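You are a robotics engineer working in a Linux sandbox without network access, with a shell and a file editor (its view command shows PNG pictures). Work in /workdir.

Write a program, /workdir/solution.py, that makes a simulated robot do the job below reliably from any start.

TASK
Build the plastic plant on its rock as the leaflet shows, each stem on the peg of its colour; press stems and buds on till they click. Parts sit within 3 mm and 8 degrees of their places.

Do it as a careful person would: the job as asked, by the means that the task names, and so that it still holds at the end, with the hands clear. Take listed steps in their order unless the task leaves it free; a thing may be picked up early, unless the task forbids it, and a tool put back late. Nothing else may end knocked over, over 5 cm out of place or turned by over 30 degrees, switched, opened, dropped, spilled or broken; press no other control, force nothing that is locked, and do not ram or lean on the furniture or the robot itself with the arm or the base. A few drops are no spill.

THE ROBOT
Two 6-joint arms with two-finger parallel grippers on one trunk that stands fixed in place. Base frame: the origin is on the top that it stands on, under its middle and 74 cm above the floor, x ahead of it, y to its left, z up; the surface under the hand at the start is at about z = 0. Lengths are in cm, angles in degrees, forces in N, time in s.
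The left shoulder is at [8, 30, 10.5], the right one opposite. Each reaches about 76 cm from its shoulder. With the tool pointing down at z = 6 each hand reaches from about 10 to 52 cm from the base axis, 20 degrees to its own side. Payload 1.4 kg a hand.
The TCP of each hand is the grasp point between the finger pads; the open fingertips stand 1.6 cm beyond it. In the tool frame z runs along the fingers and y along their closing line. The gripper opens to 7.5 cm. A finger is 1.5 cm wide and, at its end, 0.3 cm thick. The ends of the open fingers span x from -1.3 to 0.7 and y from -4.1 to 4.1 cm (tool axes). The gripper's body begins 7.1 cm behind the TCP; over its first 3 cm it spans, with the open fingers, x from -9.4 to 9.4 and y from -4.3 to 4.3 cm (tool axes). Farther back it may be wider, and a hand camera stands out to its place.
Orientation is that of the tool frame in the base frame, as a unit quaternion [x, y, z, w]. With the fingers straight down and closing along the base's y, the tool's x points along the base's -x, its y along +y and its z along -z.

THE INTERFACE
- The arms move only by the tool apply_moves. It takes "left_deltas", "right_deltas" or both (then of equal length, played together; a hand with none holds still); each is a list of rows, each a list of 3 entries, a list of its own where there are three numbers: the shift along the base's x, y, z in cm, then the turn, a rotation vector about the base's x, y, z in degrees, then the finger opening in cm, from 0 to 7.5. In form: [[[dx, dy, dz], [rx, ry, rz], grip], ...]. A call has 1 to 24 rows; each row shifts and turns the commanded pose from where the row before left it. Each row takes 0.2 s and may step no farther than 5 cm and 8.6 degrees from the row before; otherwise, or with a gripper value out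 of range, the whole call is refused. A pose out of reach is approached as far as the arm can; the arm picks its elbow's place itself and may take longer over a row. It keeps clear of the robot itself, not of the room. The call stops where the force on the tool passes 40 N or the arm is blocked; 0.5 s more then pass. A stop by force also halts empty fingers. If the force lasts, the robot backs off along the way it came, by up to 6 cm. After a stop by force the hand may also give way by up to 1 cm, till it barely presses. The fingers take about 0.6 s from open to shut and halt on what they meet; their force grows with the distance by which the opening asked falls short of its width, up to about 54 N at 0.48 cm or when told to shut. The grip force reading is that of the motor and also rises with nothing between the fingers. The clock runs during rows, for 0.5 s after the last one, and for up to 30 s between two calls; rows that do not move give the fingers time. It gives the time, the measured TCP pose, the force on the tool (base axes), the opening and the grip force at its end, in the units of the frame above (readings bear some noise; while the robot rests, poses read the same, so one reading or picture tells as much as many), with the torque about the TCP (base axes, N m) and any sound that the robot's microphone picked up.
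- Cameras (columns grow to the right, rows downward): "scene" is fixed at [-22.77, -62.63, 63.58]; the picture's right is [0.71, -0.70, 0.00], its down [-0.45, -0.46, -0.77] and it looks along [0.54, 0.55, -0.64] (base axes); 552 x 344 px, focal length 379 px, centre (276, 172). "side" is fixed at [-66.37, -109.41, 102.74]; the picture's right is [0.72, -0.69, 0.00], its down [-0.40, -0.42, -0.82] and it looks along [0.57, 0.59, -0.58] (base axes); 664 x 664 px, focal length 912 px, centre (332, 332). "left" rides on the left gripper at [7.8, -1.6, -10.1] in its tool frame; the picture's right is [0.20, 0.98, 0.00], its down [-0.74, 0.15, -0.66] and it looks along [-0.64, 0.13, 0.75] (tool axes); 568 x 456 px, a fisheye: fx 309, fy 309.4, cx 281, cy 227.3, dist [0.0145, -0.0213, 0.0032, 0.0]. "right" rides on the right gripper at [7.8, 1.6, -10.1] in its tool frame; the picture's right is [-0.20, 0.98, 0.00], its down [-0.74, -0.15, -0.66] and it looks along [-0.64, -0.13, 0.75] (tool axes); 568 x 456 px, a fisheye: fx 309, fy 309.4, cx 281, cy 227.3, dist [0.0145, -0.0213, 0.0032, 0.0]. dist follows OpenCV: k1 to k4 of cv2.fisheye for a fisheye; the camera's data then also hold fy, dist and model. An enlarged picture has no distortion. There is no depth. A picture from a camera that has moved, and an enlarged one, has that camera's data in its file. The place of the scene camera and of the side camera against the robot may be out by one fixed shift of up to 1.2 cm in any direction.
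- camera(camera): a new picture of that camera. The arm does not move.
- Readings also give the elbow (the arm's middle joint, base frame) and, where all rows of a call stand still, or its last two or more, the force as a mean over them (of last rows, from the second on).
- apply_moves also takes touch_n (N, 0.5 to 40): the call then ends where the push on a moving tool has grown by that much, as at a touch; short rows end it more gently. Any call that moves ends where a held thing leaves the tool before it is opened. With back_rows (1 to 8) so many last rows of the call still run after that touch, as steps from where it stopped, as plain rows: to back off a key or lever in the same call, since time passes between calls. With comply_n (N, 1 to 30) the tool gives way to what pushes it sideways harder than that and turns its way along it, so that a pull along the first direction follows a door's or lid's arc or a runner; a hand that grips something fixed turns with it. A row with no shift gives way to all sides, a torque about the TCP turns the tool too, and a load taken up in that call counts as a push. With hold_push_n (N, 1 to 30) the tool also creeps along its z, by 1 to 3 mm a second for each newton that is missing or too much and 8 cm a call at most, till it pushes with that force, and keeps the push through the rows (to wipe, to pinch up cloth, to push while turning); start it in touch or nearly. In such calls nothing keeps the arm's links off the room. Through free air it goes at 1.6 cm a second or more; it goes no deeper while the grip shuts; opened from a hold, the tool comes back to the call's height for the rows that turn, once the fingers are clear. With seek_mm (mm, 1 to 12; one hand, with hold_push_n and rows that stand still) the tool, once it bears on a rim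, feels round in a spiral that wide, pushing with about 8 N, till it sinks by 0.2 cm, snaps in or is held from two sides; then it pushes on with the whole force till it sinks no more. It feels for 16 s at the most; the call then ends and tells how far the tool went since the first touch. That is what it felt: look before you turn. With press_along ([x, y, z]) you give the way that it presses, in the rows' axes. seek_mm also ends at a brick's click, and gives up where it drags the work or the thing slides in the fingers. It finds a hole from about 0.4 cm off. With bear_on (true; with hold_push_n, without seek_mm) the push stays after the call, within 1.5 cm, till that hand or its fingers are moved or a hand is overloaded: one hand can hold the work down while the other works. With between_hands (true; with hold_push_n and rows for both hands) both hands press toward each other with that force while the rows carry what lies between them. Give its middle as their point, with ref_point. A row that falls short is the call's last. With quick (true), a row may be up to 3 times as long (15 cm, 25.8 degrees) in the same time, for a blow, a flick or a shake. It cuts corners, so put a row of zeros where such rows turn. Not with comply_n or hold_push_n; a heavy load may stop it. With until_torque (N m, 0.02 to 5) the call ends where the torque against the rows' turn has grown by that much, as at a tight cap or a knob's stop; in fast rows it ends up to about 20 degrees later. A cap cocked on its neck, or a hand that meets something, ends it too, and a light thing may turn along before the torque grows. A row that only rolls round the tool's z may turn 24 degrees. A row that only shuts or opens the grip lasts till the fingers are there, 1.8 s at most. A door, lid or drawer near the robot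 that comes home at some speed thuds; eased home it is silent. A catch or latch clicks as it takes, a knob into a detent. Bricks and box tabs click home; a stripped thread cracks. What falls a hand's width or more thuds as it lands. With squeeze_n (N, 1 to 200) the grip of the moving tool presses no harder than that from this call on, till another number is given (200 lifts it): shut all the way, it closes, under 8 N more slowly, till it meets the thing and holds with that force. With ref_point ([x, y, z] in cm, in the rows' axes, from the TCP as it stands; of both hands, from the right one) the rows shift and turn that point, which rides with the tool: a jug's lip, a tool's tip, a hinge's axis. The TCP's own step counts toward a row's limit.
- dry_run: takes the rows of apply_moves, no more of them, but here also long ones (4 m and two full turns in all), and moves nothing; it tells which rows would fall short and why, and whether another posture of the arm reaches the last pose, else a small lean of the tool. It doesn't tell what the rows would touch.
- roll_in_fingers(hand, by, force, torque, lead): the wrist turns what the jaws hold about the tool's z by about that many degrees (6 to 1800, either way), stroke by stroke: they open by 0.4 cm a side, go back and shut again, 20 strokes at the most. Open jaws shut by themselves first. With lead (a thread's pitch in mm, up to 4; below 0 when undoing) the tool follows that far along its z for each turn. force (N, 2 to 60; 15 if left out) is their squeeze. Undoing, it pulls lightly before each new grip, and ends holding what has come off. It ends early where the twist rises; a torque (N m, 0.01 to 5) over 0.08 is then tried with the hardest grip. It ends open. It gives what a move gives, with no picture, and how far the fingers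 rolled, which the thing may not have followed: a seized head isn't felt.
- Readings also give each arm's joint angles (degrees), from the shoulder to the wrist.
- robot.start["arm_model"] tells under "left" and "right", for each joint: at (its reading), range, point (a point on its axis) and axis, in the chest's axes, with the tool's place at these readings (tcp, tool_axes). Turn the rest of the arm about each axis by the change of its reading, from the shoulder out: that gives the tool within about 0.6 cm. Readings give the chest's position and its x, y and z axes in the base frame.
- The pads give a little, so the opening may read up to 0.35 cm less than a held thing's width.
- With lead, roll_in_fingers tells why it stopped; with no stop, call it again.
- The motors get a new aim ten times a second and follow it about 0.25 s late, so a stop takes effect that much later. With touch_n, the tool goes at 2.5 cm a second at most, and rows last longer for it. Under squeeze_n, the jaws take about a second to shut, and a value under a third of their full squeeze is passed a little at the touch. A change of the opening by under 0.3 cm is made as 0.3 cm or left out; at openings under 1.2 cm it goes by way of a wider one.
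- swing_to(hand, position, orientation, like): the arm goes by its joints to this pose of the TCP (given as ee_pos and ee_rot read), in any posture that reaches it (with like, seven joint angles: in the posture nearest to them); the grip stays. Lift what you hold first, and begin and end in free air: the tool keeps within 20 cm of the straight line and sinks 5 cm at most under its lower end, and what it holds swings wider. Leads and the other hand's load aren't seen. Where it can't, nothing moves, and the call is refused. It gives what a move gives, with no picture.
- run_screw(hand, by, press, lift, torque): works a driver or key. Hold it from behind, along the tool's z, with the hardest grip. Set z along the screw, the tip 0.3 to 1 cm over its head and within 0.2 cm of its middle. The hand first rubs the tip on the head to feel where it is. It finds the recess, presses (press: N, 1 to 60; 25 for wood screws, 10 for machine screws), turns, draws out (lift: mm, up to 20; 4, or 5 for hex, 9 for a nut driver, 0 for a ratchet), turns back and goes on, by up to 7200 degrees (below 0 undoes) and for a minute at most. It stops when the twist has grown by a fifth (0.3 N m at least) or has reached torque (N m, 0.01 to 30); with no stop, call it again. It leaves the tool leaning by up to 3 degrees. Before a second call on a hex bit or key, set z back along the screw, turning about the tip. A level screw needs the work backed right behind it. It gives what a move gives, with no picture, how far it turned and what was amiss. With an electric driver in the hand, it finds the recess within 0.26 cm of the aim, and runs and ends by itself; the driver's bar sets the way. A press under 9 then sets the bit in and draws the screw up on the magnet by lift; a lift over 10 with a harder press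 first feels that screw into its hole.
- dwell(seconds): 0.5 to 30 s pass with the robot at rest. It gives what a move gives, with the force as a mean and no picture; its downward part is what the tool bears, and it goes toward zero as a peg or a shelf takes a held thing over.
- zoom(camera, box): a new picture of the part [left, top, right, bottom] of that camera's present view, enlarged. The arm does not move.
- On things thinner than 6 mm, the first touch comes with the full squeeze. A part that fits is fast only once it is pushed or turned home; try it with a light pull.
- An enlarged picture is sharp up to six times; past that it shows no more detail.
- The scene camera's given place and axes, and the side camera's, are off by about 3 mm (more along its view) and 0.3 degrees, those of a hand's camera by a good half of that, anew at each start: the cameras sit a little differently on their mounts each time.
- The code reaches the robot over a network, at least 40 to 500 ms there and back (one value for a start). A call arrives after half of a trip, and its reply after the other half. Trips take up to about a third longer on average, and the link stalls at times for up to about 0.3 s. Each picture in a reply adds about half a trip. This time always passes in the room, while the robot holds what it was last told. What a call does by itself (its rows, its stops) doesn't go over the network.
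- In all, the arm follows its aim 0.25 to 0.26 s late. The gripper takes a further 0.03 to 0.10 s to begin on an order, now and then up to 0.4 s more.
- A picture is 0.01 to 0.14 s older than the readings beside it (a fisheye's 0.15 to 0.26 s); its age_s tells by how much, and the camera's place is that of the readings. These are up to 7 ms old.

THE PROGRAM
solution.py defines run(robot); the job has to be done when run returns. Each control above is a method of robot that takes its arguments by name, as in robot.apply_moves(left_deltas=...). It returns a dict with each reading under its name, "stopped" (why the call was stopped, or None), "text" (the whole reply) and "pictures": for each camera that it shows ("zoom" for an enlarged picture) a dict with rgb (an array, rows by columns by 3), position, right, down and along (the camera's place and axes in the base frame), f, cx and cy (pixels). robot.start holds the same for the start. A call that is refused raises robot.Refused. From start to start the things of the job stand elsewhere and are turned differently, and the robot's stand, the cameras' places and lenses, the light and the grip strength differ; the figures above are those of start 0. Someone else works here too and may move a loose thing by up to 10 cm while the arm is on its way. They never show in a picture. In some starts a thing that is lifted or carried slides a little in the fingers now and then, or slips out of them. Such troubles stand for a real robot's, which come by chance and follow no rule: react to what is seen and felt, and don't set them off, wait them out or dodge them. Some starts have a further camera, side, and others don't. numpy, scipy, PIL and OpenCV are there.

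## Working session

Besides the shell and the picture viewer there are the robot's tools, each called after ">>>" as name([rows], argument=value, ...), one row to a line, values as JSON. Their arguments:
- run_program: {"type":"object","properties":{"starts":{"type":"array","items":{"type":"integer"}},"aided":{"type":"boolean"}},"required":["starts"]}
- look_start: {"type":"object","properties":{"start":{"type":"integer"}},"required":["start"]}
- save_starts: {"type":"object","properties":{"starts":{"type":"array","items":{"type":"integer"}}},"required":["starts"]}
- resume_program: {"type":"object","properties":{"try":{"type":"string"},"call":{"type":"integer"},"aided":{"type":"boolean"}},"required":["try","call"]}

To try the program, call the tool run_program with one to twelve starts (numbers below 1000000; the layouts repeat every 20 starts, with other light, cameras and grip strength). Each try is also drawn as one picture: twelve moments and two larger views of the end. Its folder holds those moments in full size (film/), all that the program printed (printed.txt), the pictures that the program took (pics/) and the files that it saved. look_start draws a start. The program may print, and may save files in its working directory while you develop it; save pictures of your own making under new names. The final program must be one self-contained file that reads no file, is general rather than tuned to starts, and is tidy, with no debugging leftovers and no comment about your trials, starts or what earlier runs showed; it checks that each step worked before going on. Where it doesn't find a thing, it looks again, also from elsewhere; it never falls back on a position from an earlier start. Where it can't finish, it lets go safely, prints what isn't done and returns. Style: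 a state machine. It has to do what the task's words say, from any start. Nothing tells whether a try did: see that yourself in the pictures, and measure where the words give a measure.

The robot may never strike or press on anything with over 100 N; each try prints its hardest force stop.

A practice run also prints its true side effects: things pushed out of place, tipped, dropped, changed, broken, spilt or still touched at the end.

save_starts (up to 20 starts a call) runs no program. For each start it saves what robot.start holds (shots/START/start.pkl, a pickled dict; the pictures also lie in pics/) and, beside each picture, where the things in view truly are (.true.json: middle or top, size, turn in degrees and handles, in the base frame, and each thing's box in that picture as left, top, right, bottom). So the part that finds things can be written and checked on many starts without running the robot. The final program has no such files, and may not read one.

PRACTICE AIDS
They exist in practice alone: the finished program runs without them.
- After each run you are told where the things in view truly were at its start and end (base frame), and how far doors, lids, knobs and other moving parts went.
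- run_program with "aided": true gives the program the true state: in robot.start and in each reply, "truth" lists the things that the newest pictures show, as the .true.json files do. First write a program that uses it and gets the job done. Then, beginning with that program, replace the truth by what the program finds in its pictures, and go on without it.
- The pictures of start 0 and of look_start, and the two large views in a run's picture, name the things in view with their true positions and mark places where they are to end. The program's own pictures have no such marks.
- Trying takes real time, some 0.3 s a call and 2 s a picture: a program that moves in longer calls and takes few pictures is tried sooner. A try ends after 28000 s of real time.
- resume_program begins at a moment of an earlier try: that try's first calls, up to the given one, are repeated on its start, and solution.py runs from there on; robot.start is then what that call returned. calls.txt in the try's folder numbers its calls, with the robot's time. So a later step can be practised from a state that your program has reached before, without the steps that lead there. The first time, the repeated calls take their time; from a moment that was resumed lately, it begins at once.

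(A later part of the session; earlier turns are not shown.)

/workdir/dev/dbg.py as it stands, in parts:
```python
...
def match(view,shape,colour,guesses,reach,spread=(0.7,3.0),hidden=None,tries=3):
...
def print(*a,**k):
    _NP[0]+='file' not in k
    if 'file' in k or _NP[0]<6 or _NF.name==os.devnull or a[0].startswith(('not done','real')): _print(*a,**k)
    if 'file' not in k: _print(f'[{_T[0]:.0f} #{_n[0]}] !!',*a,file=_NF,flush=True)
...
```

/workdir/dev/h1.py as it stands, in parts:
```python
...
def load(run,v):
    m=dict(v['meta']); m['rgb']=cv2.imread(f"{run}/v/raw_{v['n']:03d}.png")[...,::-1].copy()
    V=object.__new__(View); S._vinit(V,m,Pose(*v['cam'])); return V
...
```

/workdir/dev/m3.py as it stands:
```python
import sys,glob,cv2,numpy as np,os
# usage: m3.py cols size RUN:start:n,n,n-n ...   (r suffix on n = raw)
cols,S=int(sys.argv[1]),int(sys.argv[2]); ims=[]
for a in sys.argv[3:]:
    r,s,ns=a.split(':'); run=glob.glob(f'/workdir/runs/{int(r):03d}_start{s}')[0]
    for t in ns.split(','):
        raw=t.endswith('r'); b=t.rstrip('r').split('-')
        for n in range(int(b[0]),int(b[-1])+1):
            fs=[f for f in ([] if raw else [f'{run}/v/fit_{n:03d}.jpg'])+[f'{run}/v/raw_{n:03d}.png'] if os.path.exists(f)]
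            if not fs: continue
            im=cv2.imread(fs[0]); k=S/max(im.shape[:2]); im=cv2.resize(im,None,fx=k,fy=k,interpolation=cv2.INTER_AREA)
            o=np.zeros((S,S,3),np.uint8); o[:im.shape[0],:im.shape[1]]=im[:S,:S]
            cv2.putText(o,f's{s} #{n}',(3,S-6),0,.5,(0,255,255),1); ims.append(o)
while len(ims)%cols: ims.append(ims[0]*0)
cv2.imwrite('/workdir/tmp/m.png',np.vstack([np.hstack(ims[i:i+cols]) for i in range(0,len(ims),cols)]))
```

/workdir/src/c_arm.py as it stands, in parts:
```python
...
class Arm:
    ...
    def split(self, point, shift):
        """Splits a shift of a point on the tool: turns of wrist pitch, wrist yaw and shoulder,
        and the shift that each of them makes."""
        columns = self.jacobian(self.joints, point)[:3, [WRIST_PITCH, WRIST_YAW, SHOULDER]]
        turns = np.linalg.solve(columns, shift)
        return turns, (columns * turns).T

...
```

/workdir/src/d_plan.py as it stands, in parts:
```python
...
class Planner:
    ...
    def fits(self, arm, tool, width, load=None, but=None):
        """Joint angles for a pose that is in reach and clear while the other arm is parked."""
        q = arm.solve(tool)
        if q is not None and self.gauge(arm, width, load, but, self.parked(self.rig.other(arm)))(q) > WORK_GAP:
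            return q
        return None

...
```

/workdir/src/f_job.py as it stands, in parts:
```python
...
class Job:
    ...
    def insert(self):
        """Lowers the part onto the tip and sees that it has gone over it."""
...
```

```bash
cd /workdir; n=$(grep -n "APPROACH white orange" runs/024_start15/log.txt | head -1 | cut -d: -f1); tail -n +$n runs/024_start15/log.txt | cut -c1-170
```

```text
[1401 #241] APPROACH white orange right [ 40.65 -27.02   0.41] pitch 22 
[1411 #242] GRASP
[1421 #243] load 0.80 [-0.05 -0.07  0.02] 1.84
[1421 #243] CARRY
[1427 #244] load 0.77 [ 0.04 -0.01 -0.02] 1.82
[1441 #245] ALIGN
[1441 #247] align 0 [-0.09 -0.32 -0.93] [ 2.4 -1.5] miss 0.35 gap 0.88
[1460 #249] align 1 [ 0.05  0.06 -0.98] [0.7 0.3] miss 0.05 gap 0.98
[1460 #249] INSERT
[1463 #250] insert 0.6 0.59 [-1.9 -2.4  0.2]
[1463 #250] PRESS
[1465 #250] press 5 [-0.02 -0.   -0.17] [0.88 1.11 5.8 ] 1.84
[1467 #250] press 8 [-0.05 -0.03 -0.29] [ 2.49  2.72 11.1 ] 1.84
[1468 #250] press 11 [-0.05 -0.03 -0.36] [ 2.35  2.47 14.15] 1.84
[1470 #250] press 14 [-0.07 -0.07 -0.39] [ 1.36  1.43 16.71] 1.84
[1471 #250] press 17 [-0.11 -0.01 -0.45] [ 0.93  1.18 19.  ] 1.82
[1473 #250] press 20 [-0.17 -0.11 -0.63] [ 0.83  1.14 21.84] 1.82
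[1474 #250] press 23 [-0.21 -0.15 -0.73] [ 0.42  0.9  24.67] 1.82
[1476 #250] press 26 [-0.23 -0.13 -0.93] [ 0.44  0.72 26.74] 1.82
[1478 #250] press 29 [-0.22 -0.16 -1.21] [ 0.61  0.68 29.37] 1.82
[1479 #250] press 32 [-0.21 -0.12 -1.28] [ 0.42  1.35 34.15] 1.91
[1482 #251] pressed 0.78
[1482 #251] !! press: the part did not click
[1482 #251] RECOVER
[1490 #251] CARRY
[1496 #252] load 0.80 [ 0.27 -0.01 -0.21] 1.85
[1510 #253] ALIGN
[1510 #255] align 0 [-0.06 -0.22 -0.83] [ 2.7 -1.1] miss 0.24 gap 0.79
[1527 #257] align 1 [ 0.02  0.01 -0.94] [1.1 0.4] miss 0.01 gap 0.94
[1527 #257] INSERT
[1530 #258] insert 0.6 0.48 [-0.3 -0.3 -1.9]
[1530 #258] PRESS
[1532 #258] press 5 [-0.09 -0.   -0.31] [2.64 2.96 7.82] 1.84
[1534 #258]    >> None ['heard: snap']
[1534 #258] press 8 [-0.08 -0.01 -0.46] [0.61 1.32 9.41] 1.85
[1536 #259] pressed 0.84
[1536 #259] RELEASE
[1541 #259] CHECK
[1550 #260] check 0.97 [-0.61 -0.89  0.75] spin 0
[1550 #260] CHOOSE
[1550 #260] APPROACH black purple right [ 39.36 -17.49   1.31] pitch -85 spot
[1558 #261] GRASP
[1568 #261] !! grasp: the fingers did not close on the part
[1568 #261] RECOVER
[1572 #261] SURVEY
[1592 #265] CHOOSE
[1592 #265] APPROACH black purple right [ 41.55 -16.33   1.01] pitch -65 spot
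[1602 #266] GRASP
[1617 #267] load 0.62 [-0.08  0.22 -0.05] 1.75
[1617 #267] SET_DOWN
[1633 #267] CHOOSE
[1633 #267] APPROACH black purple right [25.69 -8.38  1.14] pitch 58 
[1641 #268] GRASP
[1660 #269] load 0.88 [-0.27 -0.17 -0.15] 1.82
[1660 #269] CARRY
[1668 #270] load 0.73 [ 0.06 -0.01 -0.04] 1.82
[1684 #271] ALIGN
[1684 #273] align 0 [-0.2  -0.74 -0.45] [-6.1  3.3] miss 1.02 gap -0.24
[1695 #275] align 1 [ 0.19  0.11 -1.33] [0.5 0.8] miss 0.13 gap 1.33
[1705 #277] align 2 [ 0.08  0.12 -1.4 ] [-0.3  2. ] miss 0.01 gap 1.40
[1705 #277] INSERT
[1709 #278] insert 0.6 0.34 [0.7 0.5 0.4]
[1709 #278] PRESS
[1711 #278] press 5 [-0.03  0.01 -0.52] [1.8  3.02 7.52] 1.82
[1712 #278] press 8 [-0.09  0.04 -0.67] [ 0.84  1.68 11.58] 1.82
[1714 #278]    >> None ['heard: snap']
[1714 #278] press 11 [-0.2  -0.03 -0.95] [ 0.1   0.73 13.96] 1.82
[1717 #279] pressed 0.76
[1717 #279] RELEASE
[1722 #279] CHECK
[1732 #280] check 0.98 [-0.25 -0.66  0.62] spin -0
[1732 #280] CHOOSE
[1732 #280] APPROACH brown pink right [ 41.73 -21.65   1.4 ] pitch -85 spot
[1741 #281] GRASP
[1760 #282] load 0.90 [0.16 0.03 0.04] 1.67
[1760 #282] SET_DOWN
[1774 #282] CHOOSE
[1774 #282] APPROACH brown pink right [25.63 -8.39  1.53] pitch 58 
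[1783 #283] GRASP
[1797 #284] load 0.88 [-0.26  0.11  0.29] 1.84
[1797 #284] CARRY
[1805 #285] load 0.86 [ 0.09  0.01 -0.04] 1.84
[1820 #286] ALIGN
[1820 #288] align 0 [-0.23 -0.42 -0.82] [ 3.5 -0.7] miss 0.72 gap 0.33
[1838 #290] align 1 [ 0.14  0.16 -1.07] [ 0.8 -1. ] miss 0.08 gap 1.07
[1855 #292] align 2 [ 0.07  0.13 -1.16] [ 0.3 -0. ] miss 0.03 gap 1.14
[1855 #292] INSERT
[1859 #293] insert 0.6 0.33 [-1.   0.1 -0.3]
[1859 #293] PRESS
[1861 #293] press 5 [-0.12 -0.08 -0.42] [0.85 1.83 6.01] 1.84
[1862 #293] press 8 [-0.15  0.06 -0.61] [ 0.17 -0.06  9.93] 1.84
[1864 #293]    >> None ['heard: snap']
[1864 #293] press 11 [-0.21 -0.01 -0.86] [-0.49 -0.51 12.8 ] 1.84
[1867 #294] pressed 0.67
[1867 #294] RELEASE
[1871 #294] CHECK
[1881 #295] check 0.84 [-0.31 -0.56  0.49] spin -0
[1881 #295] CHOOSE
[1888 #295] !! real time 1988 cpu 77
```

```bash
cd /workdir; for s in 0 2 6; do echo == $s; n=$(grep -n "APPROACH white orange" runs/024_start$s/log.txt | head -1 | cut -d: -f1); tail -n +$n runs/024_start$s/log.txt | grep -v "press [0-9]" | cut -c1-130 | head -75; done
```

```text
== 0
[1293 #265] APPROACH white orange right [ 39.9  -43.06   0.41] pitch 22 
[1300 #266] GRASP
[1311 #267] load 0.87 [ 0.01  0.12 -0.04] 1.9
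[1311 #267] CARRY
[1316 #268] load 0.88 [-0.02  0.    0.04] 1.9
[1324 #269] !! carry: the white stem's place is not in sight
[1324 #269] RECOVER
[1334 #269] CARRY
[1337 #270] load 0.87 [-0.02 -0.01  0.02] 1.9
[1345 #271] !! carry: the white stem's place is not in sight
[1345 #271] RECOVER
[1355 #271] CARRY
[1357 #272] load 0.88 [ 0.02 -0.01 -0.02] 1.9
[1365 #273] !! carry: the white stem's place is not in sight
[1365 #273] RECOVER
[1376 #273] CARRY
[1378 #274] load 0.87 [-0.01 -0.01  0.  ] 1.87
[1386 #275] !! carry: the white stem's place is not in sight
[1386 #275] RECOVER
[1396 #275] CARRY
[1398 #276] load 0.88 [-0.   -0.01 -0.  ] 1.87
[1407 #277] !! carry: the white stem's place is not in sight
[1407 #277] RECOVER
[1417 #277] CARRY
[1419 #278] load 0.88 [ 0. -0. -0.] 1.87
[1427 #279] !! carry: the white stem's place is not in sight
[1427 #279] RECOVER
[1438 #279] CARRY
[1440 #280] load 0.87 [-0.01 -0.    0.01] 1.87
[1448 #281] !! carry: the white stem's place is not in sight
[1448 #281] RECOVER
[1458 #281] SET_DOWN
[1474 #281] RECOVER
[1474 #281] CHOOSE
[1474 #281] APPROACH black purple right [ 39.36 -29.31   1.06] pitch 85 
[1478 #282] GRASP
[1488 #282] !! grasp: the fingers did not close on the part
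[1488 #282] RECOVER
[1492 #282] SURVEY
[1522 #288] CHOOSE
[1522 #288] APPROACH black purple right [ 39.34 -29.24   1.07] pitch 85 
[1527 #289] GRASP
[1536 #290] load 0.91 [-0.16  0.02  0.05] 1.74
[1536 #290] CARRY
[1542 #291] load 0.79 [ 0.07 -0.   -0.02] 1.74
[1560 #292] ALIGN
[1560 #294] align 0 [-1.1  -0.45 -1.38] [-3.   7.5] miss 4.39 gap -2.91
[1574 #296] align 1 [ 0.16  0.13 -1.22] [-0.5  1. ] miss 0.19 gap 1.22
[1591 #298] align 2 [ 0.09  0.09 -1.35] [-0.2  1.2] miss 0.08 gap 1.31
[1598 #300] align 3 [ 0.11  0.06 -1.31] [0.1 0.8] miss 0.10 gap 1.30
[1601 #302] align 4 [ 0.06  0.13 -1.32] [-0.5  0.5] miss 0.06 gap 1.27
[1601 #302] INSERT
[1604 #303] insert 0.6 0.11 [-0.2  0.  -0.6]
[1606 #304] insert 1.1 0.56 [-1.3 -0.7 -0.5]
[1606 #304] PRESS
[1610 #304]    >> stopped in row 4 (right hand): the held thing left the tool; the commanded pose is now the measured one ['heard:
[1610 #304] !! press: the arm was stopped: stopped in row 4 (right hand): the held thing left the tool; the commanded pose is now 
[1610 #304] RECOVER
[1614 #304] SURVEY
[1769 #323] CHOOSE
[1769 #323] !! choose: no purple bud is in sight
[1769 #323] RECOVER
[1769 #323] SURVEY
[1916 #342] CHOOSE
[1916 #342] !! choose: no purple bud is in sight
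[1916 #342] RECOVER
[1916 #342] SURVEY
[2064 #361] CHOOSE
[2064 #361] !! choose: no purple bud is in sight
[2064 #361] RECOVER
[2064 #361] SURVEY
[2211 #380] CHOOSE
[2211 #380] !! choose: no purple bud is in sight
[2211 #380] RECOVER
[2211 #380] SURVEY
== 2
[1508 #245] APPROACH white orange right [ 40.68 -32.04   0.41] pitch 22 
[1514 #246] GRASP
[1527 #247] load 0.70 [-0.   -0.26 -0.09] 1.93
[1527 #247] CARRY
[1532 #248] load 0.67 [ 0.11 -0.   -0.06] 1.93
[1548 #249] ALIGN
[1548 #251] align 0 [-0.08 -0.11 -1.19] [ 4.8 -1.3] miss 0.17 gap 1.17
[1560 #253] align 1 [ 0.1   0.09 -0.96] [-2.6  0.6] miss 0.11 gap 0.96
[1576 #255] align 2 [ 0.07  0.1  -0.93] [-2.9  0.5] miss 0.10 gap 0.93
[1595 #257] align 3 [ 0.15  0.12 -0.91] [-2.4  0.3] miss 0.18 gap 0.91
[1601 #259] align 4 [ 0.    0.01 -0.96] [-2.7  0.6] miss 0.02 gap 0.96
[1601 #259] INSERT
[1605 #260] insert 0.6 0.30 [ 0.2 -0.1  0.4]
[1605 #260] PRESS
[1609 #260]    >> None ['heard: snap']
[1611 #261] pressed 0.86
[1611 #261] RELEASE
[1616 #261] CHECK
[1628 #262] check 0.90 [-0.82 -0.62  0.75] spin -0
[1628 #262] CHOOSE
[1628 #262] APPROACH black purple right [ 42.48 -19.83   0.99] pitch 68 
[1636 #263] CHOOSE
[1636 #263] APPROACH black purple right [ 42.29 -20.68   1.53] pitch 85 spot
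[1639 #264] GRASP
[1649 #265] load 0.67 [ 0.02  0.12 -0.07] 1.82
[1649 #265] SET_DOWN
[1665 #265] CHOOSE
[1665 #265] APPROACH black purple right [ 28.24 -16.01   2.  ] pitch 58 
[1669 #266] GRASP
[1686 #267] load 0.53 [ 0.01  0.21 -0.48] 1.89
[1686 #268] load 0.88 [-0.23  0.14  1.88] 1.89
[1686 #268] CARRY
[1696 #269] load 0.74 [ 0.08 -0.   -0.03] 1.89
[1696 #269] !! carry: the part cannot go on its stem as it is held
[1696 #269] RECOVER
[1699 #269] CARRY
[1701 #270] load 0.77 [-0.02  0.01  0.02] 1.89
[1701 #270] !! carry: the part cannot go on its stem as it is held
[1701 #270] RECOVER
[1704 #270] CARRY
[1707 #271] load 0.74 [-0.02  0.    0.02] 1.89
[1707 #271] !! carry: the part cannot go on its stem as it is held
[1707 #271] RECOVER
[1710 #271] CARRY
[1712 #272] load 0.75 [ 0.01  0.   -0.01] 1.89
[1712 #272] !! carry: the part cannot go on its stem as it is held
[1712 #272] RECOVER
[1715 #272] CARRY
[1717 #273] load 0.74 [-0.01  0.01  0.01] 1.89
[1717 #273] !! carry: the part cannot go on its stem as it is held
[1717 #273] RECOVER
[1720 #273] CARRY
[1723 #274] load 0.75 [-0.01  0.    0.01] 1.89
[1723 #274] !! carry: the part cannot go on its stem as it is held
[1723 #274] RECOVER
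[1726 #274] SET_DOWN
[1744 #274] RECOVER
[1744 #274] CHOOSE
[1744 #274] APPROACH brown pink right [ 40.59 -26.29   0.41] pitch 22 
[1753 #275] GRASP
[1766 #276] load 0.82 [ 0.12 -0.02 -0.2 ] 1.93
[1766 #276] CARRY
[1771 #277] load 0.81 [-0.03  0.01  0.03] 1.93
[1771 #277] !! carry: the part cannot go on its stem as it is held
[1771 #277] RECOVER
[1774 #277] CARRY
[1776 #278] load 0.82 [-0.06  0.01  0.05] 1.93
[1776 #278] !! carry: the part cannot go on its stem as it is held
[1776 #278] RECOVER
[1779 #278] CARRY
[1782 #279] load 0.84 [-0.04  0.01  0.04] 1.93
[1782 #279] !! carry: the part cannot go on its stem as it is held
[1782 #279] RECOVER
[1785 #279] CARRY
[1787 #280] load 0.83 [-0.07  0.01  0.05] 1.93
== 6
[1318 #230] APPROACH white orange left [ 40.93 -12.     0.43] pitch 30 
[1326 #231] GRASP
[1336 #232] load 0.91 [ 0.05  0.03 -0.01] 1.85
[1336 #232] CARRY
[1344 #233] load 0.90 [-0.01  0.01 -0.01] 1.85
[1358 #234] ALIGN
[1358 #236] !! align: the right hand's camera does not see the part
[1358 #236] RECOVER
[1368 #236] CARRY
[1372 #237] load 0.91 [-0.09  0.    0.03] 1.85
[1386 #238] ALIGN
[1386 #240] !! align: the right hand's camera does not see the part
[1386 #240] RECOVER
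[1396 #240] CARRY
[1400 #241] load 0.90 [-0.09 -0.    0.03] 1.85
[1414 #242] ALIGN
[1414 #244] !! align: the right hand's camera does not see the part
[1414 #244] RECOVER
[1424 #244] CARRY
[1428 #245] load 0.91 [-0.09  0.01  0.03] 1.85
[1442 #246] ALIGN
[1442 #248] !! align: the right hand's camera does not see the part
[1442 #248] RECOVER
[1452 #248] CARRY
[1456 #249] load 0.90 [-0.1   0.01  0.04] 1.85
[1470 #250] ALIGN
[1470 #252] !! align: the right hand's camera does not see the part
[1470 #252] RECOVER
[1480 #252] CARRY
[1484 #253] load 0.88 [-0.11 -0.    0.05] 1.85
[1497 #254] ALIGN
[1497 #256] !! align: the right hand's camera does not see the part
[1497 #256] RECOVER
[1507 #256] CARRY
[1512 #257] load 0.91 [-0.09  0.    0.03] 1.85
[1525 #258] ALIGN
[1525 #260] !! align: the right hand's camera does not see the part
[1525 #260] RECOVER
[1535 #260] SET_DOWN
[1535 #260] !! set_down: there is no clear way for the left arm
[1535 #260] RECOVER
[1537 #260] SET_DOWN
[1537 #260] !! set_down: there is no clear way for the left arm
[1537 #260] RECOVER
[1540 #260] SET_DOWN
[1540 #260] !! set_down: there is no clear way for the left arm
[1540 #260] RECOVER
[1542 #260] SET_DOWN
[1542 #260] !! set_down: there is no clear way for the left arm
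[1542 #260] !! not done at the white peg: orange bud
[1542 #260] !! not done at the black peg: purple bud
[1542 #260] !! not done at the brown peg: pink bud
[1542 #260] !! real time 1592 cpu 68
```

```bash
cd /workdir; python3 dev/m3.py 5 300 24:15:243,245-251,258,259,260,261,266,268,269; ls runs/024_start15
```

```text
calls.txt
film
film.png
fits.pkl
log.txt
moves.pkl
pics
printed.txt
rep.pkl
solution.py
v
views.pkl
```

View /workdir/tmp/m.png

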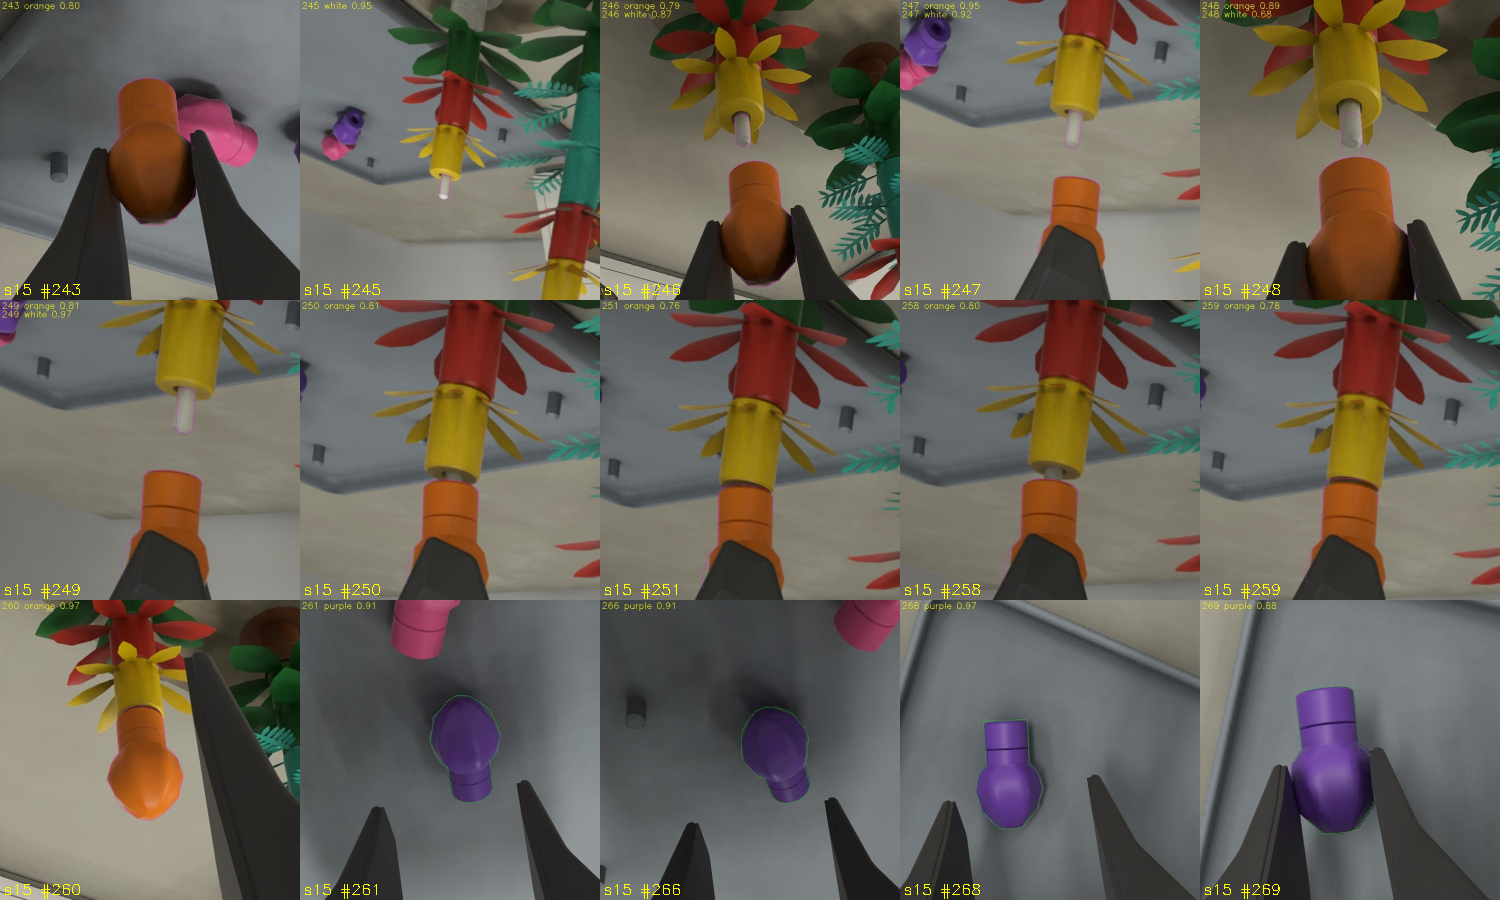

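```bash
cd /workdir; for s in 0 2 6 15; do echo "s$s: $(grep -h "check" runs/024_start$s/log.txt | awk '{printf "%s/%s ", $4, $NF}')"; done; head -30 runs/024_start15/calls.txt | cut -c1-120; cat runs/024_start15/printed.txt | head; python3 - <<'E'
import pickle,numpy as np,sys
sys.path.insert(0,'/workdir')
R=pickle.load(open('/workdir/runs/024_start15/rep.pkl','rb'))
print(len(R),R[100])
E
```

```text
s0: 1.00/-0 0.71/0 0.73/0 0.95/4 0.93/2 0.96/4 0.61/-20 0.83/-4 0.57/1 0.79/-0 0.62/1 0.97/-1 0.96/-0 0.97/-1 0.97/-0 0.96/1 0.95/1 0.93/-0 
s2: 1.00/0 0.73/-0 0.58/0 0.95/0 0.93/-0 0.95/-1 0.55/-26 0.83/-1 0.63/-0 0.80/0 0.66/-0 0.91/1 0.97/-2 0.77/-0 0.88/2 0.82/0 0.86/-0 0.90/-0 
s6: 0.81/-0 0.74/-0 0.71/-0 0.97/0 0.96/2 0.96/2 0.58/-1 0.82/2 0.65/0 0.81/-2 0.66/-3 0.97/-1 0.98/-1 0.98/1 0.97/-2 0.98/-1 0.97/13 
s15: 1.00/-0 0.71/-0 0.74/-0 0.93/-1 0.92/-2 0.96/-7 0.54/-1 0.82/-2 0.67/-27 0.70/0 0.61/0 0.96/-0 0.93/-0 0.93/-1 0.92/-0 0.96/-1 0.95/0 0.97/0 0.98/-0 0.84/-0 
1 4.3 s apply_moves
2 8.9 s apply_moves
3 9.2 s camera
4 9.7 s zoom
5 10.2 s zoom
6 10.8 s zoom
7 11.4 s zoom
8 11.9 s zoom
9 12.9 s zoom
10 17.5 s apply_moves
11 21.5 s apply_moves
12 21.8 s camera
13 22.2 s zoom
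14 22.8 s zoom
15 23.5 s zoom
16 24.0 s zoom
17 24.6 s zoom
18 25.2 s zoom
19 25.7 s zoom
20 26.3 s zoom
21 26.8 s zoom
22 27.5 s zoom
23 28.1 s zoom
24 28.7 s zoom
25 29.2 s zoom
26 33.5 s apply_moves
27 37.5 s apply_moves
28 37.8 s camera
29 38.3 s zoom
30 38.9 s zoom
carry: the part cannot go on its stem as it is held
press: the part did not click
grasp: the fingers did not close on the part
real time 1988 cpu 77
590 {'stopped': None, 't': 335.8, 'left_ee_pos': [19.81, 11.34, 10.89], 'left_ee_rot': [0.046, 0.879, -0.053, 0.472], 'left_force': [-0.1, -0.6, 0.0], 'left_moment': [-0.03, 0.04, -0.02], 'left_gripper_width': 7.51, 'left_grip_force': 0.0, 'left_joint angles': [81.4, -30.7, 0.0, 140.9, 44.6, 142.7, 62.8], 'left_elbow': [4.29, 41.41, 33.18], 'right_ee_pos': [32.92, 7.67, 10.97], 'right_ee_rot': [-0.461, 0.864, 0.108, 0.17], 'right_force': [-0.2, -0.1, -1.4], 'right_moment': [0.02, 0.01, -0.01], 'right_gripper_width': 0.31, 'right_grip_force': 49.9, 'right_joint angles': [53.7, 31.4, 0.0, 68.3, 57.1, 87.3, -1.9], 'right_elbow': [15.3, -17.31, 33.02], "right joints allow a turn about the tool's z of": [120.0, -120.0], 'chest position': [-0.0, -0.01, 10.48], 'chest axes': [[1.0, 0.0, 0.0], [0.0, 1.0, 0.0], [0.0, 0.0, 1.0]]}
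```

```bash
cd /workdir; ls shots/0 shots/0/pics 2>/dev/null | head -20; python3 - <<'E'
import json,glob
f=glob.glob('/workdir/shots/0/**/*scene*.true.json',recursive=True)[0]
d=json.load(open(f))
s=json.dumps(d)
print(len(s)); print(s[:2500])
E
```

```text
shots/0:
pics
start.pkl

shots/0/pics:
000_left.json
000_left.png
000_left.true.json
000_right.json
000_right.png
000_right.true.json
000_scene.json
000_scene.png
000_scene.true.json
000_side.json
000_side.png
000_side.true.json
2715
{"time_s": 0.0, "things": [{"name": "cast rock base", "centre": [33.0, -8.0, 1.4], "size": [21.3, 8.8, 2.8], "yaw": -90.0, "tilt": 0, "foot_top_z": [0.0, 2.8], "box": [250, 146, 318, 188]}, {"name": "broad green leaf ring", "centre": [45.0, 8.8, 1.3], "size": [6.2, 5.4, 1.8], "yaw": 90.0, "tilt": 0, "foot_top_z": [0.4, 2.2], "box": [261, 119, 280, 129]}, {"name": "feathery teal leaf ring", "centre": [45.0, 16.7, 1.3], "size": [5.8, 5.4, 1.8], "yaw": 113.0, "tilt": 0, "foot_top_z": [0.4, 2.2], "box": [245, 110, 262, 119]}, {"name": "feathery teal leaf ring", "centre": [36.0, 16.7, 1.3], "size": [5.8, 5.4, 1.8], "yaw": 136.0, "tilt": 0, "foot_top_z": [0.4, 2.2], "box": [223, 121, 240, 130]}, {"name": "red leaf ring", "centre": [33.7, -32.7, 1.3], "size": [4.8, 4.9, 1.8], "yaw": 159.0, "tilt": 0, "foot_top_z": [0.4, 2.2], "box": [352, 204, 373, 220]}, {"name": "small yellow leaf ring", "centre": [33.8, -40.7, 1.3], "size": [4.2, 4.2, 1.8], "yaw": -178.0, "tilt": 0, "foot_top_z": [0.4, 2.2], "box": [384, 224, 403, 238]}, {"name": "broad green leaf ring", "centre": [36.0, 24.6, 1.3], "size": [6.2, 5.4, 1.8], "yaw": 101.0, "tilt": 0, "foot_top_z": [0.4, 2.2], "box": [207, 111, 224, 121]}, {"name": "broad green leaf ring", "centre": [36.0, 8.8, 1.3], "size": [6.2, 5.4, 1.8], "yaw": 124.0, "tilt":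 0, "foot_top_z": [0.4, 2.2], "box": [239, 130, 259, 142]}, {"name": "feathery teal leaf ring", "centre": [27.0, 24.6, 1.3], "size": [5.8, 5.4, 1.8], "yaw": 147.0, "tilt": 0, "foot_top_z": [0.4, 2.2], "box": [182, 122, 201, 132]}, {"name": "feathery teal leaf ring", "centre": [27.0, 16.7, 1.3], "size": [5.8, 5.4, 1.8], "yaw": 170.0, "tilt": 0, "foot_top_z": [0.4, 2.2], "box": [199, 132, 216, 143]}, {"name": "red leaf ring", "centre": [12.4, -42.7, 0.9], "size": [4.8, 4.9, 1.8], "yaw": -158.0, "tilt": 0, "foot_top_z": [0.0, 1.8], "box": [327, 288, 352, 311]}, {"name": "small yellow leaf ring", "centre": [33.8, -24.7, 1.3], "size": [4.2, 4.2, 1.8], "yaw": -144.0, "tilt": 0, "foot_top_z": [0.4, 2.2], "box": [326, 190, 343, 201]}, {"name": "broad green leaf ring", "centre": [27.0, 8.8, 1.3], "size": [6.2, 5.4, 1.8], "yaw": 112.0, "tilt": 0, "foot_top_z": [0.4, 2.2], "box": [215, 142, 234, 155]}, {"name": "red leaf ring", "centre": [26.6, -24.6, 1.3], "size": [4.8, 4.9, 1.8], "yaw": 135.0, "tilt": 0, "foot_top_z": [0.4, 2.2], "box": [305, 203, 325, 218]}, {"name": "small yellow leaf ring", "centre": [26.7, -32.7, 1.3], "size": [4.2, 4.2, 1.8], "yaw": 158.0, "tilt": 0, "foot_to
```

```bash
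cd /workdir; ls tmp | head -100; ls dev; grep -rn "STAGGER\|stagger" dev/*.py | head
```

```text
a.png
a.py
c1.txt
cal.pkl
m.png
m1.png
m2.png
m3.png
p.png
scenes0.png
scenes1.png
a2.py
a3.py
a4.py
a5.py
a6.py
a7.py
a8.py
c1.py
c2.py
c3.py
c4.py
dbg.py
e1.py
e2.py
e3.py
e4.py
e5.py
e6.py
ed.py
f1.py
f2.py
f3.py
f4.py
f5.py
fake.py
fr.py
h1.py
kin.py
lg.py
m2.py
m3.py
mont.py
mv.py
plot.py
s1.py
shapes.py
sv.py
v0.py
v1.py
w1.py
x1.py
x2.py
x3.py
x4.py
xlib.py
zs.py
```

```bash
cd /workdir; ls runs/024_start6/film runs/024_start15/film; python3 -c "
import cv2
im=cv2.imread('runs/024_start15/film.png'); print(im.shape)
"
```

```text
runs/024_start15/film:
00_0s.png
01_50s.png
02_105s.png
03_170s.png
04_275s.png
05_434s.png
06_676s.png
07_833s.png
08_1033s.png
09_1279s.png
10_1578s.png
11_1888s.png

runs/024_start6/film:
00_0s.png
01_47s.png
02_96s.png
03_160s.png
04_255s.png
05_356s.png
06_552s.png
07_719s.png
08_887s.png
09_1097s.png
10_1285s.png
11_1542s.png
(1000, 1280, 3)
```

View /workdir/runs/024_start15/film.png

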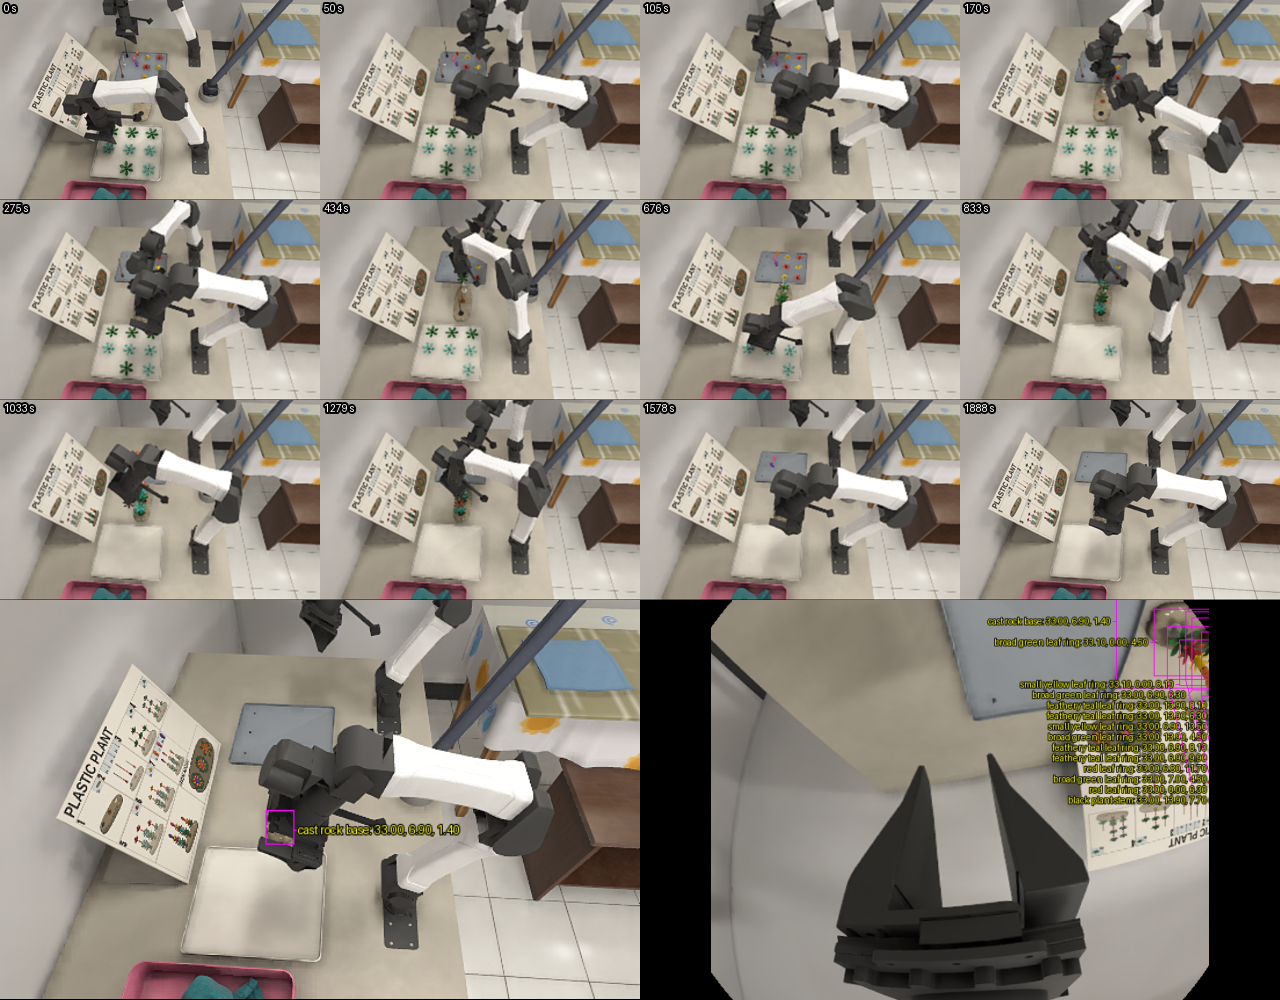

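```bash
cd /workdir; grep -n -B16 "spin 13" runs/024_start6/log.txt | cut -c1-130; grep -n -B16 "spin -7" runs/024_start15/log.txt | cut -c1-130
```

```text
255-[1228 #217] CHECK
256-[1240 #218] check 0.98 [ 0.2  -0.16 -0.66] spin -1
257-[1240 #218] CHOOSE
258-[1240 #218] APPROACH brown yellow left [ 34.73 -10.21   0.4 ] pitch 22 
259-[1248 #219] GRASP
260-[1258 #220] load 1.00 [ 0.12 -0.1  -0.14] 1.22
261-[1258 #220] CARRY
262-[1266 #221] load 0.96 [ 0.06  0.01 -0.04] 1.22
263-[1279 #222] ALIGN
264-[1279 #224] align 0 [ 0.46 -0.03 -1.92] [ 0.4 -0.1] miss 0.10 gap 1.92
265-[1287 #226] align 1 [ 0.29 -0.1  -0.83] [0.4 1.7] miss 0.14 gap 0.83
266-[1298 #228] align 2 [ 0.14 -0.09 -0.82] [0.3 1.9] miss 0.04 gap 0.82
267-[1298 #228] INSERT
268-[1302 #229] insert 0.6 0.53 [-0.6 -0.7  0.1]
269-[1304 #229] RELEASE
270-[1308 #229] CHECK
271:[1318 #230] check 0.97 [ 0.18  0.01 -0.59] spin 13
107-[532 #108] CHECK
108-[540 #109] check 0.92 [ 0.36 -0.17 -0.34] spin -2
109-[540 #109] CHOOSE
110-[540 #109] APPROACH brown green left [26.68 24.14  0.4 ] pitch 22 
111-[545 #110] GRASP
112-[556 #111] load 0.83 [ 0.05 -0.07 -0.01] 1.22
113-[556 #111] CARRY
114-[560 #112] load 0.84 [ 0.02  0.   -0.01] 1.22
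115-[572 #113] ALIGN
116-[572 #115] align 0 [ 0.07 -0.77 -1.27] [-0.8 -0.3] miss 0.63 gap 1.27
117-[578 #117] align 1 [ 0.15 -0.2  -0.75] [0.  0.9] miss 0.13 gap 0.75
118-[582 #119] align 2 [ 0.09 -0.03 -0.8 ] [0.5 0.9] miss 0.06 gap 0.79
119-[582 #119] INSERT
120-[585 #120] insert 0.6 0.83 [-0.4  1.1 -0.6]
121-[587 #120] RELEASE
122-[592 #120] CHECK
123:[600 #121] check 0.96 [ 0.32 -0.03 -0.29] spin -7
```

```bash
cd /workdir; python3 dev/m3.py 4 370 24:6:227-230 24:15:118-121; cat > dev/sp.py <<'E'
# spin history of each ring step from fits.pkl: sp.py RUN
import sys,glob,pickle,re,numpy as np
sys.path.insert(0,'/workdir')
per=dict(green=60,teal=60,red=360/7,yellow=45)
for d in sorted(glob.glob(f'/workdir/runs/{int(sys.argv[1]):03d}_*')):
    F=pickle.load(open(d+'/fits.pkl','rb')); by={}
    for f in F: by.setdefault(f['n'],[]).append(f)
    out=[]; last=None
    for l in open(d+'/log.txt'):
        m=re.match(r'\[(\d+) #(\d+)\] (.*)',l)
        if not m: continue
        n=int(m[2]); w=m[3].split()
        if w[0]=='APPROACH': st,col=w[1],w[2]
        if w[0]=='INSERT': last=n-1
        if w[0]=='check' and col in per:
            a=[f for f in by[last] if f['colour']==col][0]; b=[f for f in by[n] if f['colour']==col][-1]
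            yaw=lambda R:np.degrees(np.arctan2(R[1,0],R[0,0])); p=per[col]; wr=lambda x:(x+p/2)%p-p/2
            tgt=yaw(b['pose'][1])-float(w[-1])
            out.append(f"{col[0]}>{st[:2]} {wr(yaw(a['pose'][1])-tgt):.0f}/{w[-1]}")
    print(d[-7:],' | '.join(out))
E
python3 dev/sp.py 24
```

```text
_start0 g>wh 4/4 | g>bl 0/2 | g>br -0/4 | g>br 0/-20 | t>bl -3/-4 | t>bl 0/1 | t>br -0/-0 | t>br 0/1 | r>wh 0/-1 | r>bl 1/-0 | r>br -0/-1 | y>wh -0/-0 | y>bl 0/1 | y>br -1/1
start15 g>wh -1/-1 | g>bl -2/-2 | g>br -0/-7 | g>br -0/-1 | t>bl 0/-2 | t>bl -0/-27 | t>br -1/0 | t>br -1/0 | r>wh -0/-0 | r>bl -0/-0 | r>br -1/-1 | y>wh -0/-0 | y>bl -1/-1 | y>br -1/0
_start2 g>wh 1/0 | g>bl 1/-0 | g>br 1/-1 | g>br 1/-26 | t>bl 1/-1 | t>bl 0/-0 | t>br -0/0 | t>br 1/-0 | r>wh 0/1 | r>bl -0/-2 | r>br -0/-0 | y>wh 1/2 | y>bl -0/0 | y>br 1/-0
_start6 g>wh -0/0 | g>bl -0/2 | g>br 0/2 | g>br 0/-1 | t>bl -1/2 | t>bl -1/0 | t>br -0/-2 | t>br -1/-3 | r>wh -1/-1 | r>bl -1/-1 | r>br 0/1 | y>wh -1/-2 | y>bl -0/-1 | y>br 12/13
```

View /workdir/tmp/m.png

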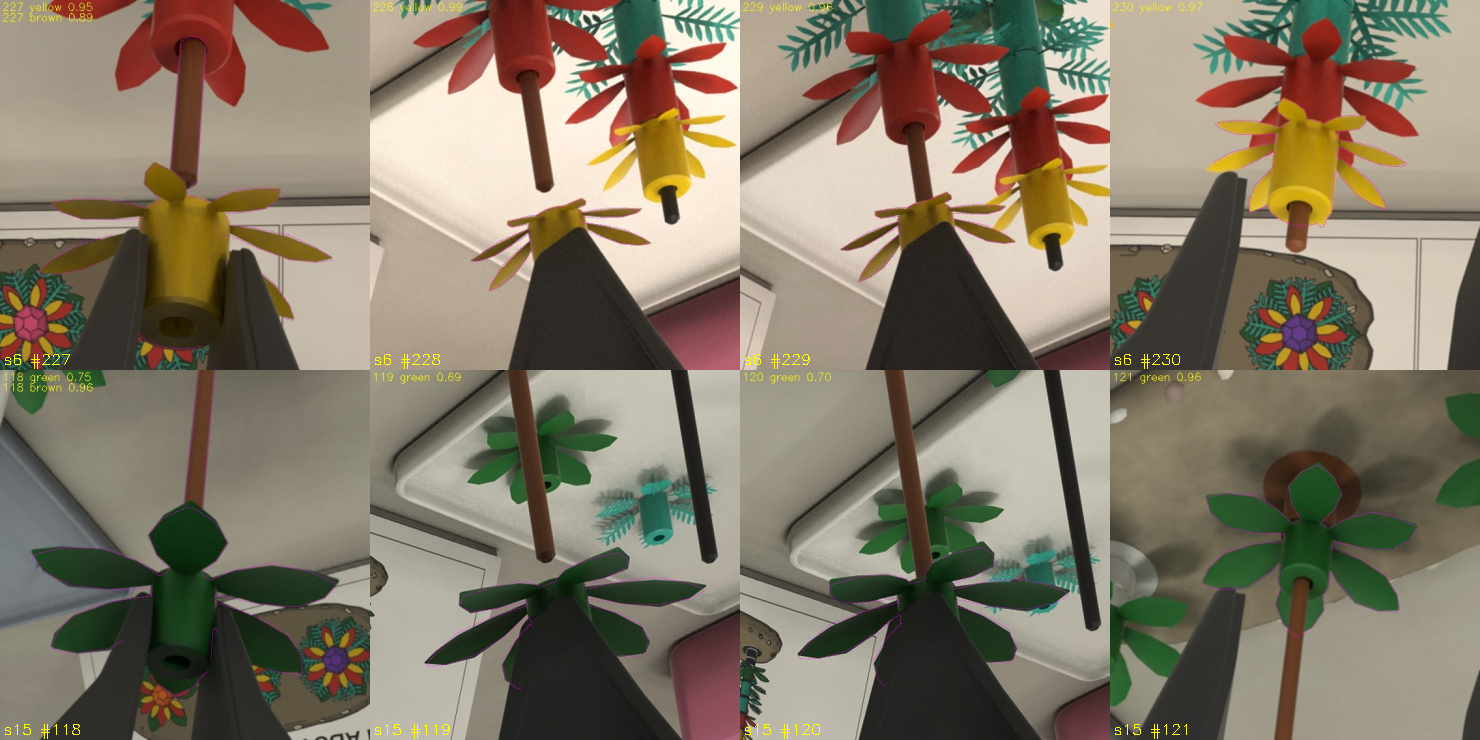

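```bash
cd /workdir; python3 - <<'E'
import pickle,numpy as np
np.set_printoptions(precision=2,suppress=True)
F=pickle.load(open('runs/024_start6/fits.pkl','rb'))
yaw=lambda R:np.degrees(np.arctan2(R[1,0],R[0,0]))
for f in F:
    if 219<=f['n']<=230 and f['colour']=='yellow':
        print(f['n'],'q %.2f'%f['q'],f['pose'][0],'yaw %.1f'%(yaw(f['pose'][1])%45),'guess %.1f'%(yaw(f['guesses'][len(f['guesses'])//2][1])%45),'axis',f['pose'][1][:,2],'cam yaw %.1f'%yaw(f['cam'][1]))
print((-90+125)%45)
M=pickle.load(open('runs/024_start6/moves.pkl','rb'))
for m in M:
    if 221<=m['n']<=226 and m['side']=='left': print(m['n'],m['aim'],m['m'])
E
```

```text
219 q 0.98 [ 34.91 -10.56   1.25] yaw 2.9 guess 40.5 axis [-0.    0.01  1.  ] cam yaw 51.9
220 q 1.00 [ 35.02 -10.62   3.95] yaw 3.1 guess 2.8 axis [-0.    0.01  1.  ] cam yaw 51.8
221 q 0.96 [26.9  30.02 19.42] yaw 6.8 guess 6.9 axis [-0.15  0.02  0.99] cam yaw 99.6
223 q 0.92 [33.27 22.08 16.77] yaw 2.1 guess 34.7 axis [0.   0.01 1.  ] cam yaw 83.5
224 q 0.99 [34.   23.29 16.7 ] yaw 1.0 guess 2.1 axis [-0.  0.  1.] cam yaw 143.6
225 q 0.94 [33.46 22.14 15.73] yaw 2.2 guess 1.6 axis [-0.03  0.01  1.  ] cam yaw 82.9
226 q 1.00 [34.22 23.46 15.54] yaw 0.6 guess 2.2 axis [-0.03  0.01  1.  ] cam yaw 143.6
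227 q 0.95 [33.6  22.06 15.75] yaw 2.1 guess 2.1 axis [-0.03  0.01  1.  ] cam yaw 82.8
228 q 0.99 [34.37 23.43 15.54] yaw 0.8 guess 2.1 axis [-0.03  0.01  1.  ] cam yaw 143.6
229 q 0.96 [34.56 23.32 14.16] yaw 0.9 guess 2.2 axis [ 0.02 -0.01  1.  ] cam yaw 143.6
230 q 0.97 [33.61 22.17 12.15] yaw 3.1 guess 36.8 axis [0.01 0.   1.  ] cam yaw 84.2
35
222 [16.4  -7.91 92.86 73.9  90.28 -3.74] [16.67 -7.98 93.41 73.7  90.1  -4.1 ]
222 [16.4  -4.59 92.86 73.9  90.28 -3.74] [16.54 -4.56 93.22 73.87 90.05 -4.11]
224 [16.32 -8.42 97.67 69.38 89.97 -4.31] [16.4  -8.6  97.83 69.81 90.06 -4.7 ]
224 [16.32 -8.42 97.67 69.   89.97 -4.31] [16.51 -8.53 97.78 69.55 89.99 -4.71]
224 [16.32 -6.23 97.67 69.   89.97 -4.31] [16.39 -6.4  97.64 69.65 89.98 -4.76]
226 [16.32 -6.23 97.67 68.91 89.97 -4.31] [16.34 -6.31 97.5  69.25 89.89 -4.8 ]
226 [16.32 -6.23 97.67 69.1  89.97 -4.31] [16.25 -6.33 97.55 69.33 89.87 -4.78]
226 [16.32 -6.23 97.67 69.12 89.86 -4.31] [16.45 -6.42 97.7  69.26 89.67 -4.77]
226 [16.32 -6.23 97.67 69.12 90.18 -4.31] [16.5  -6.29 97.56 69.41 90.02 -4.77]
```

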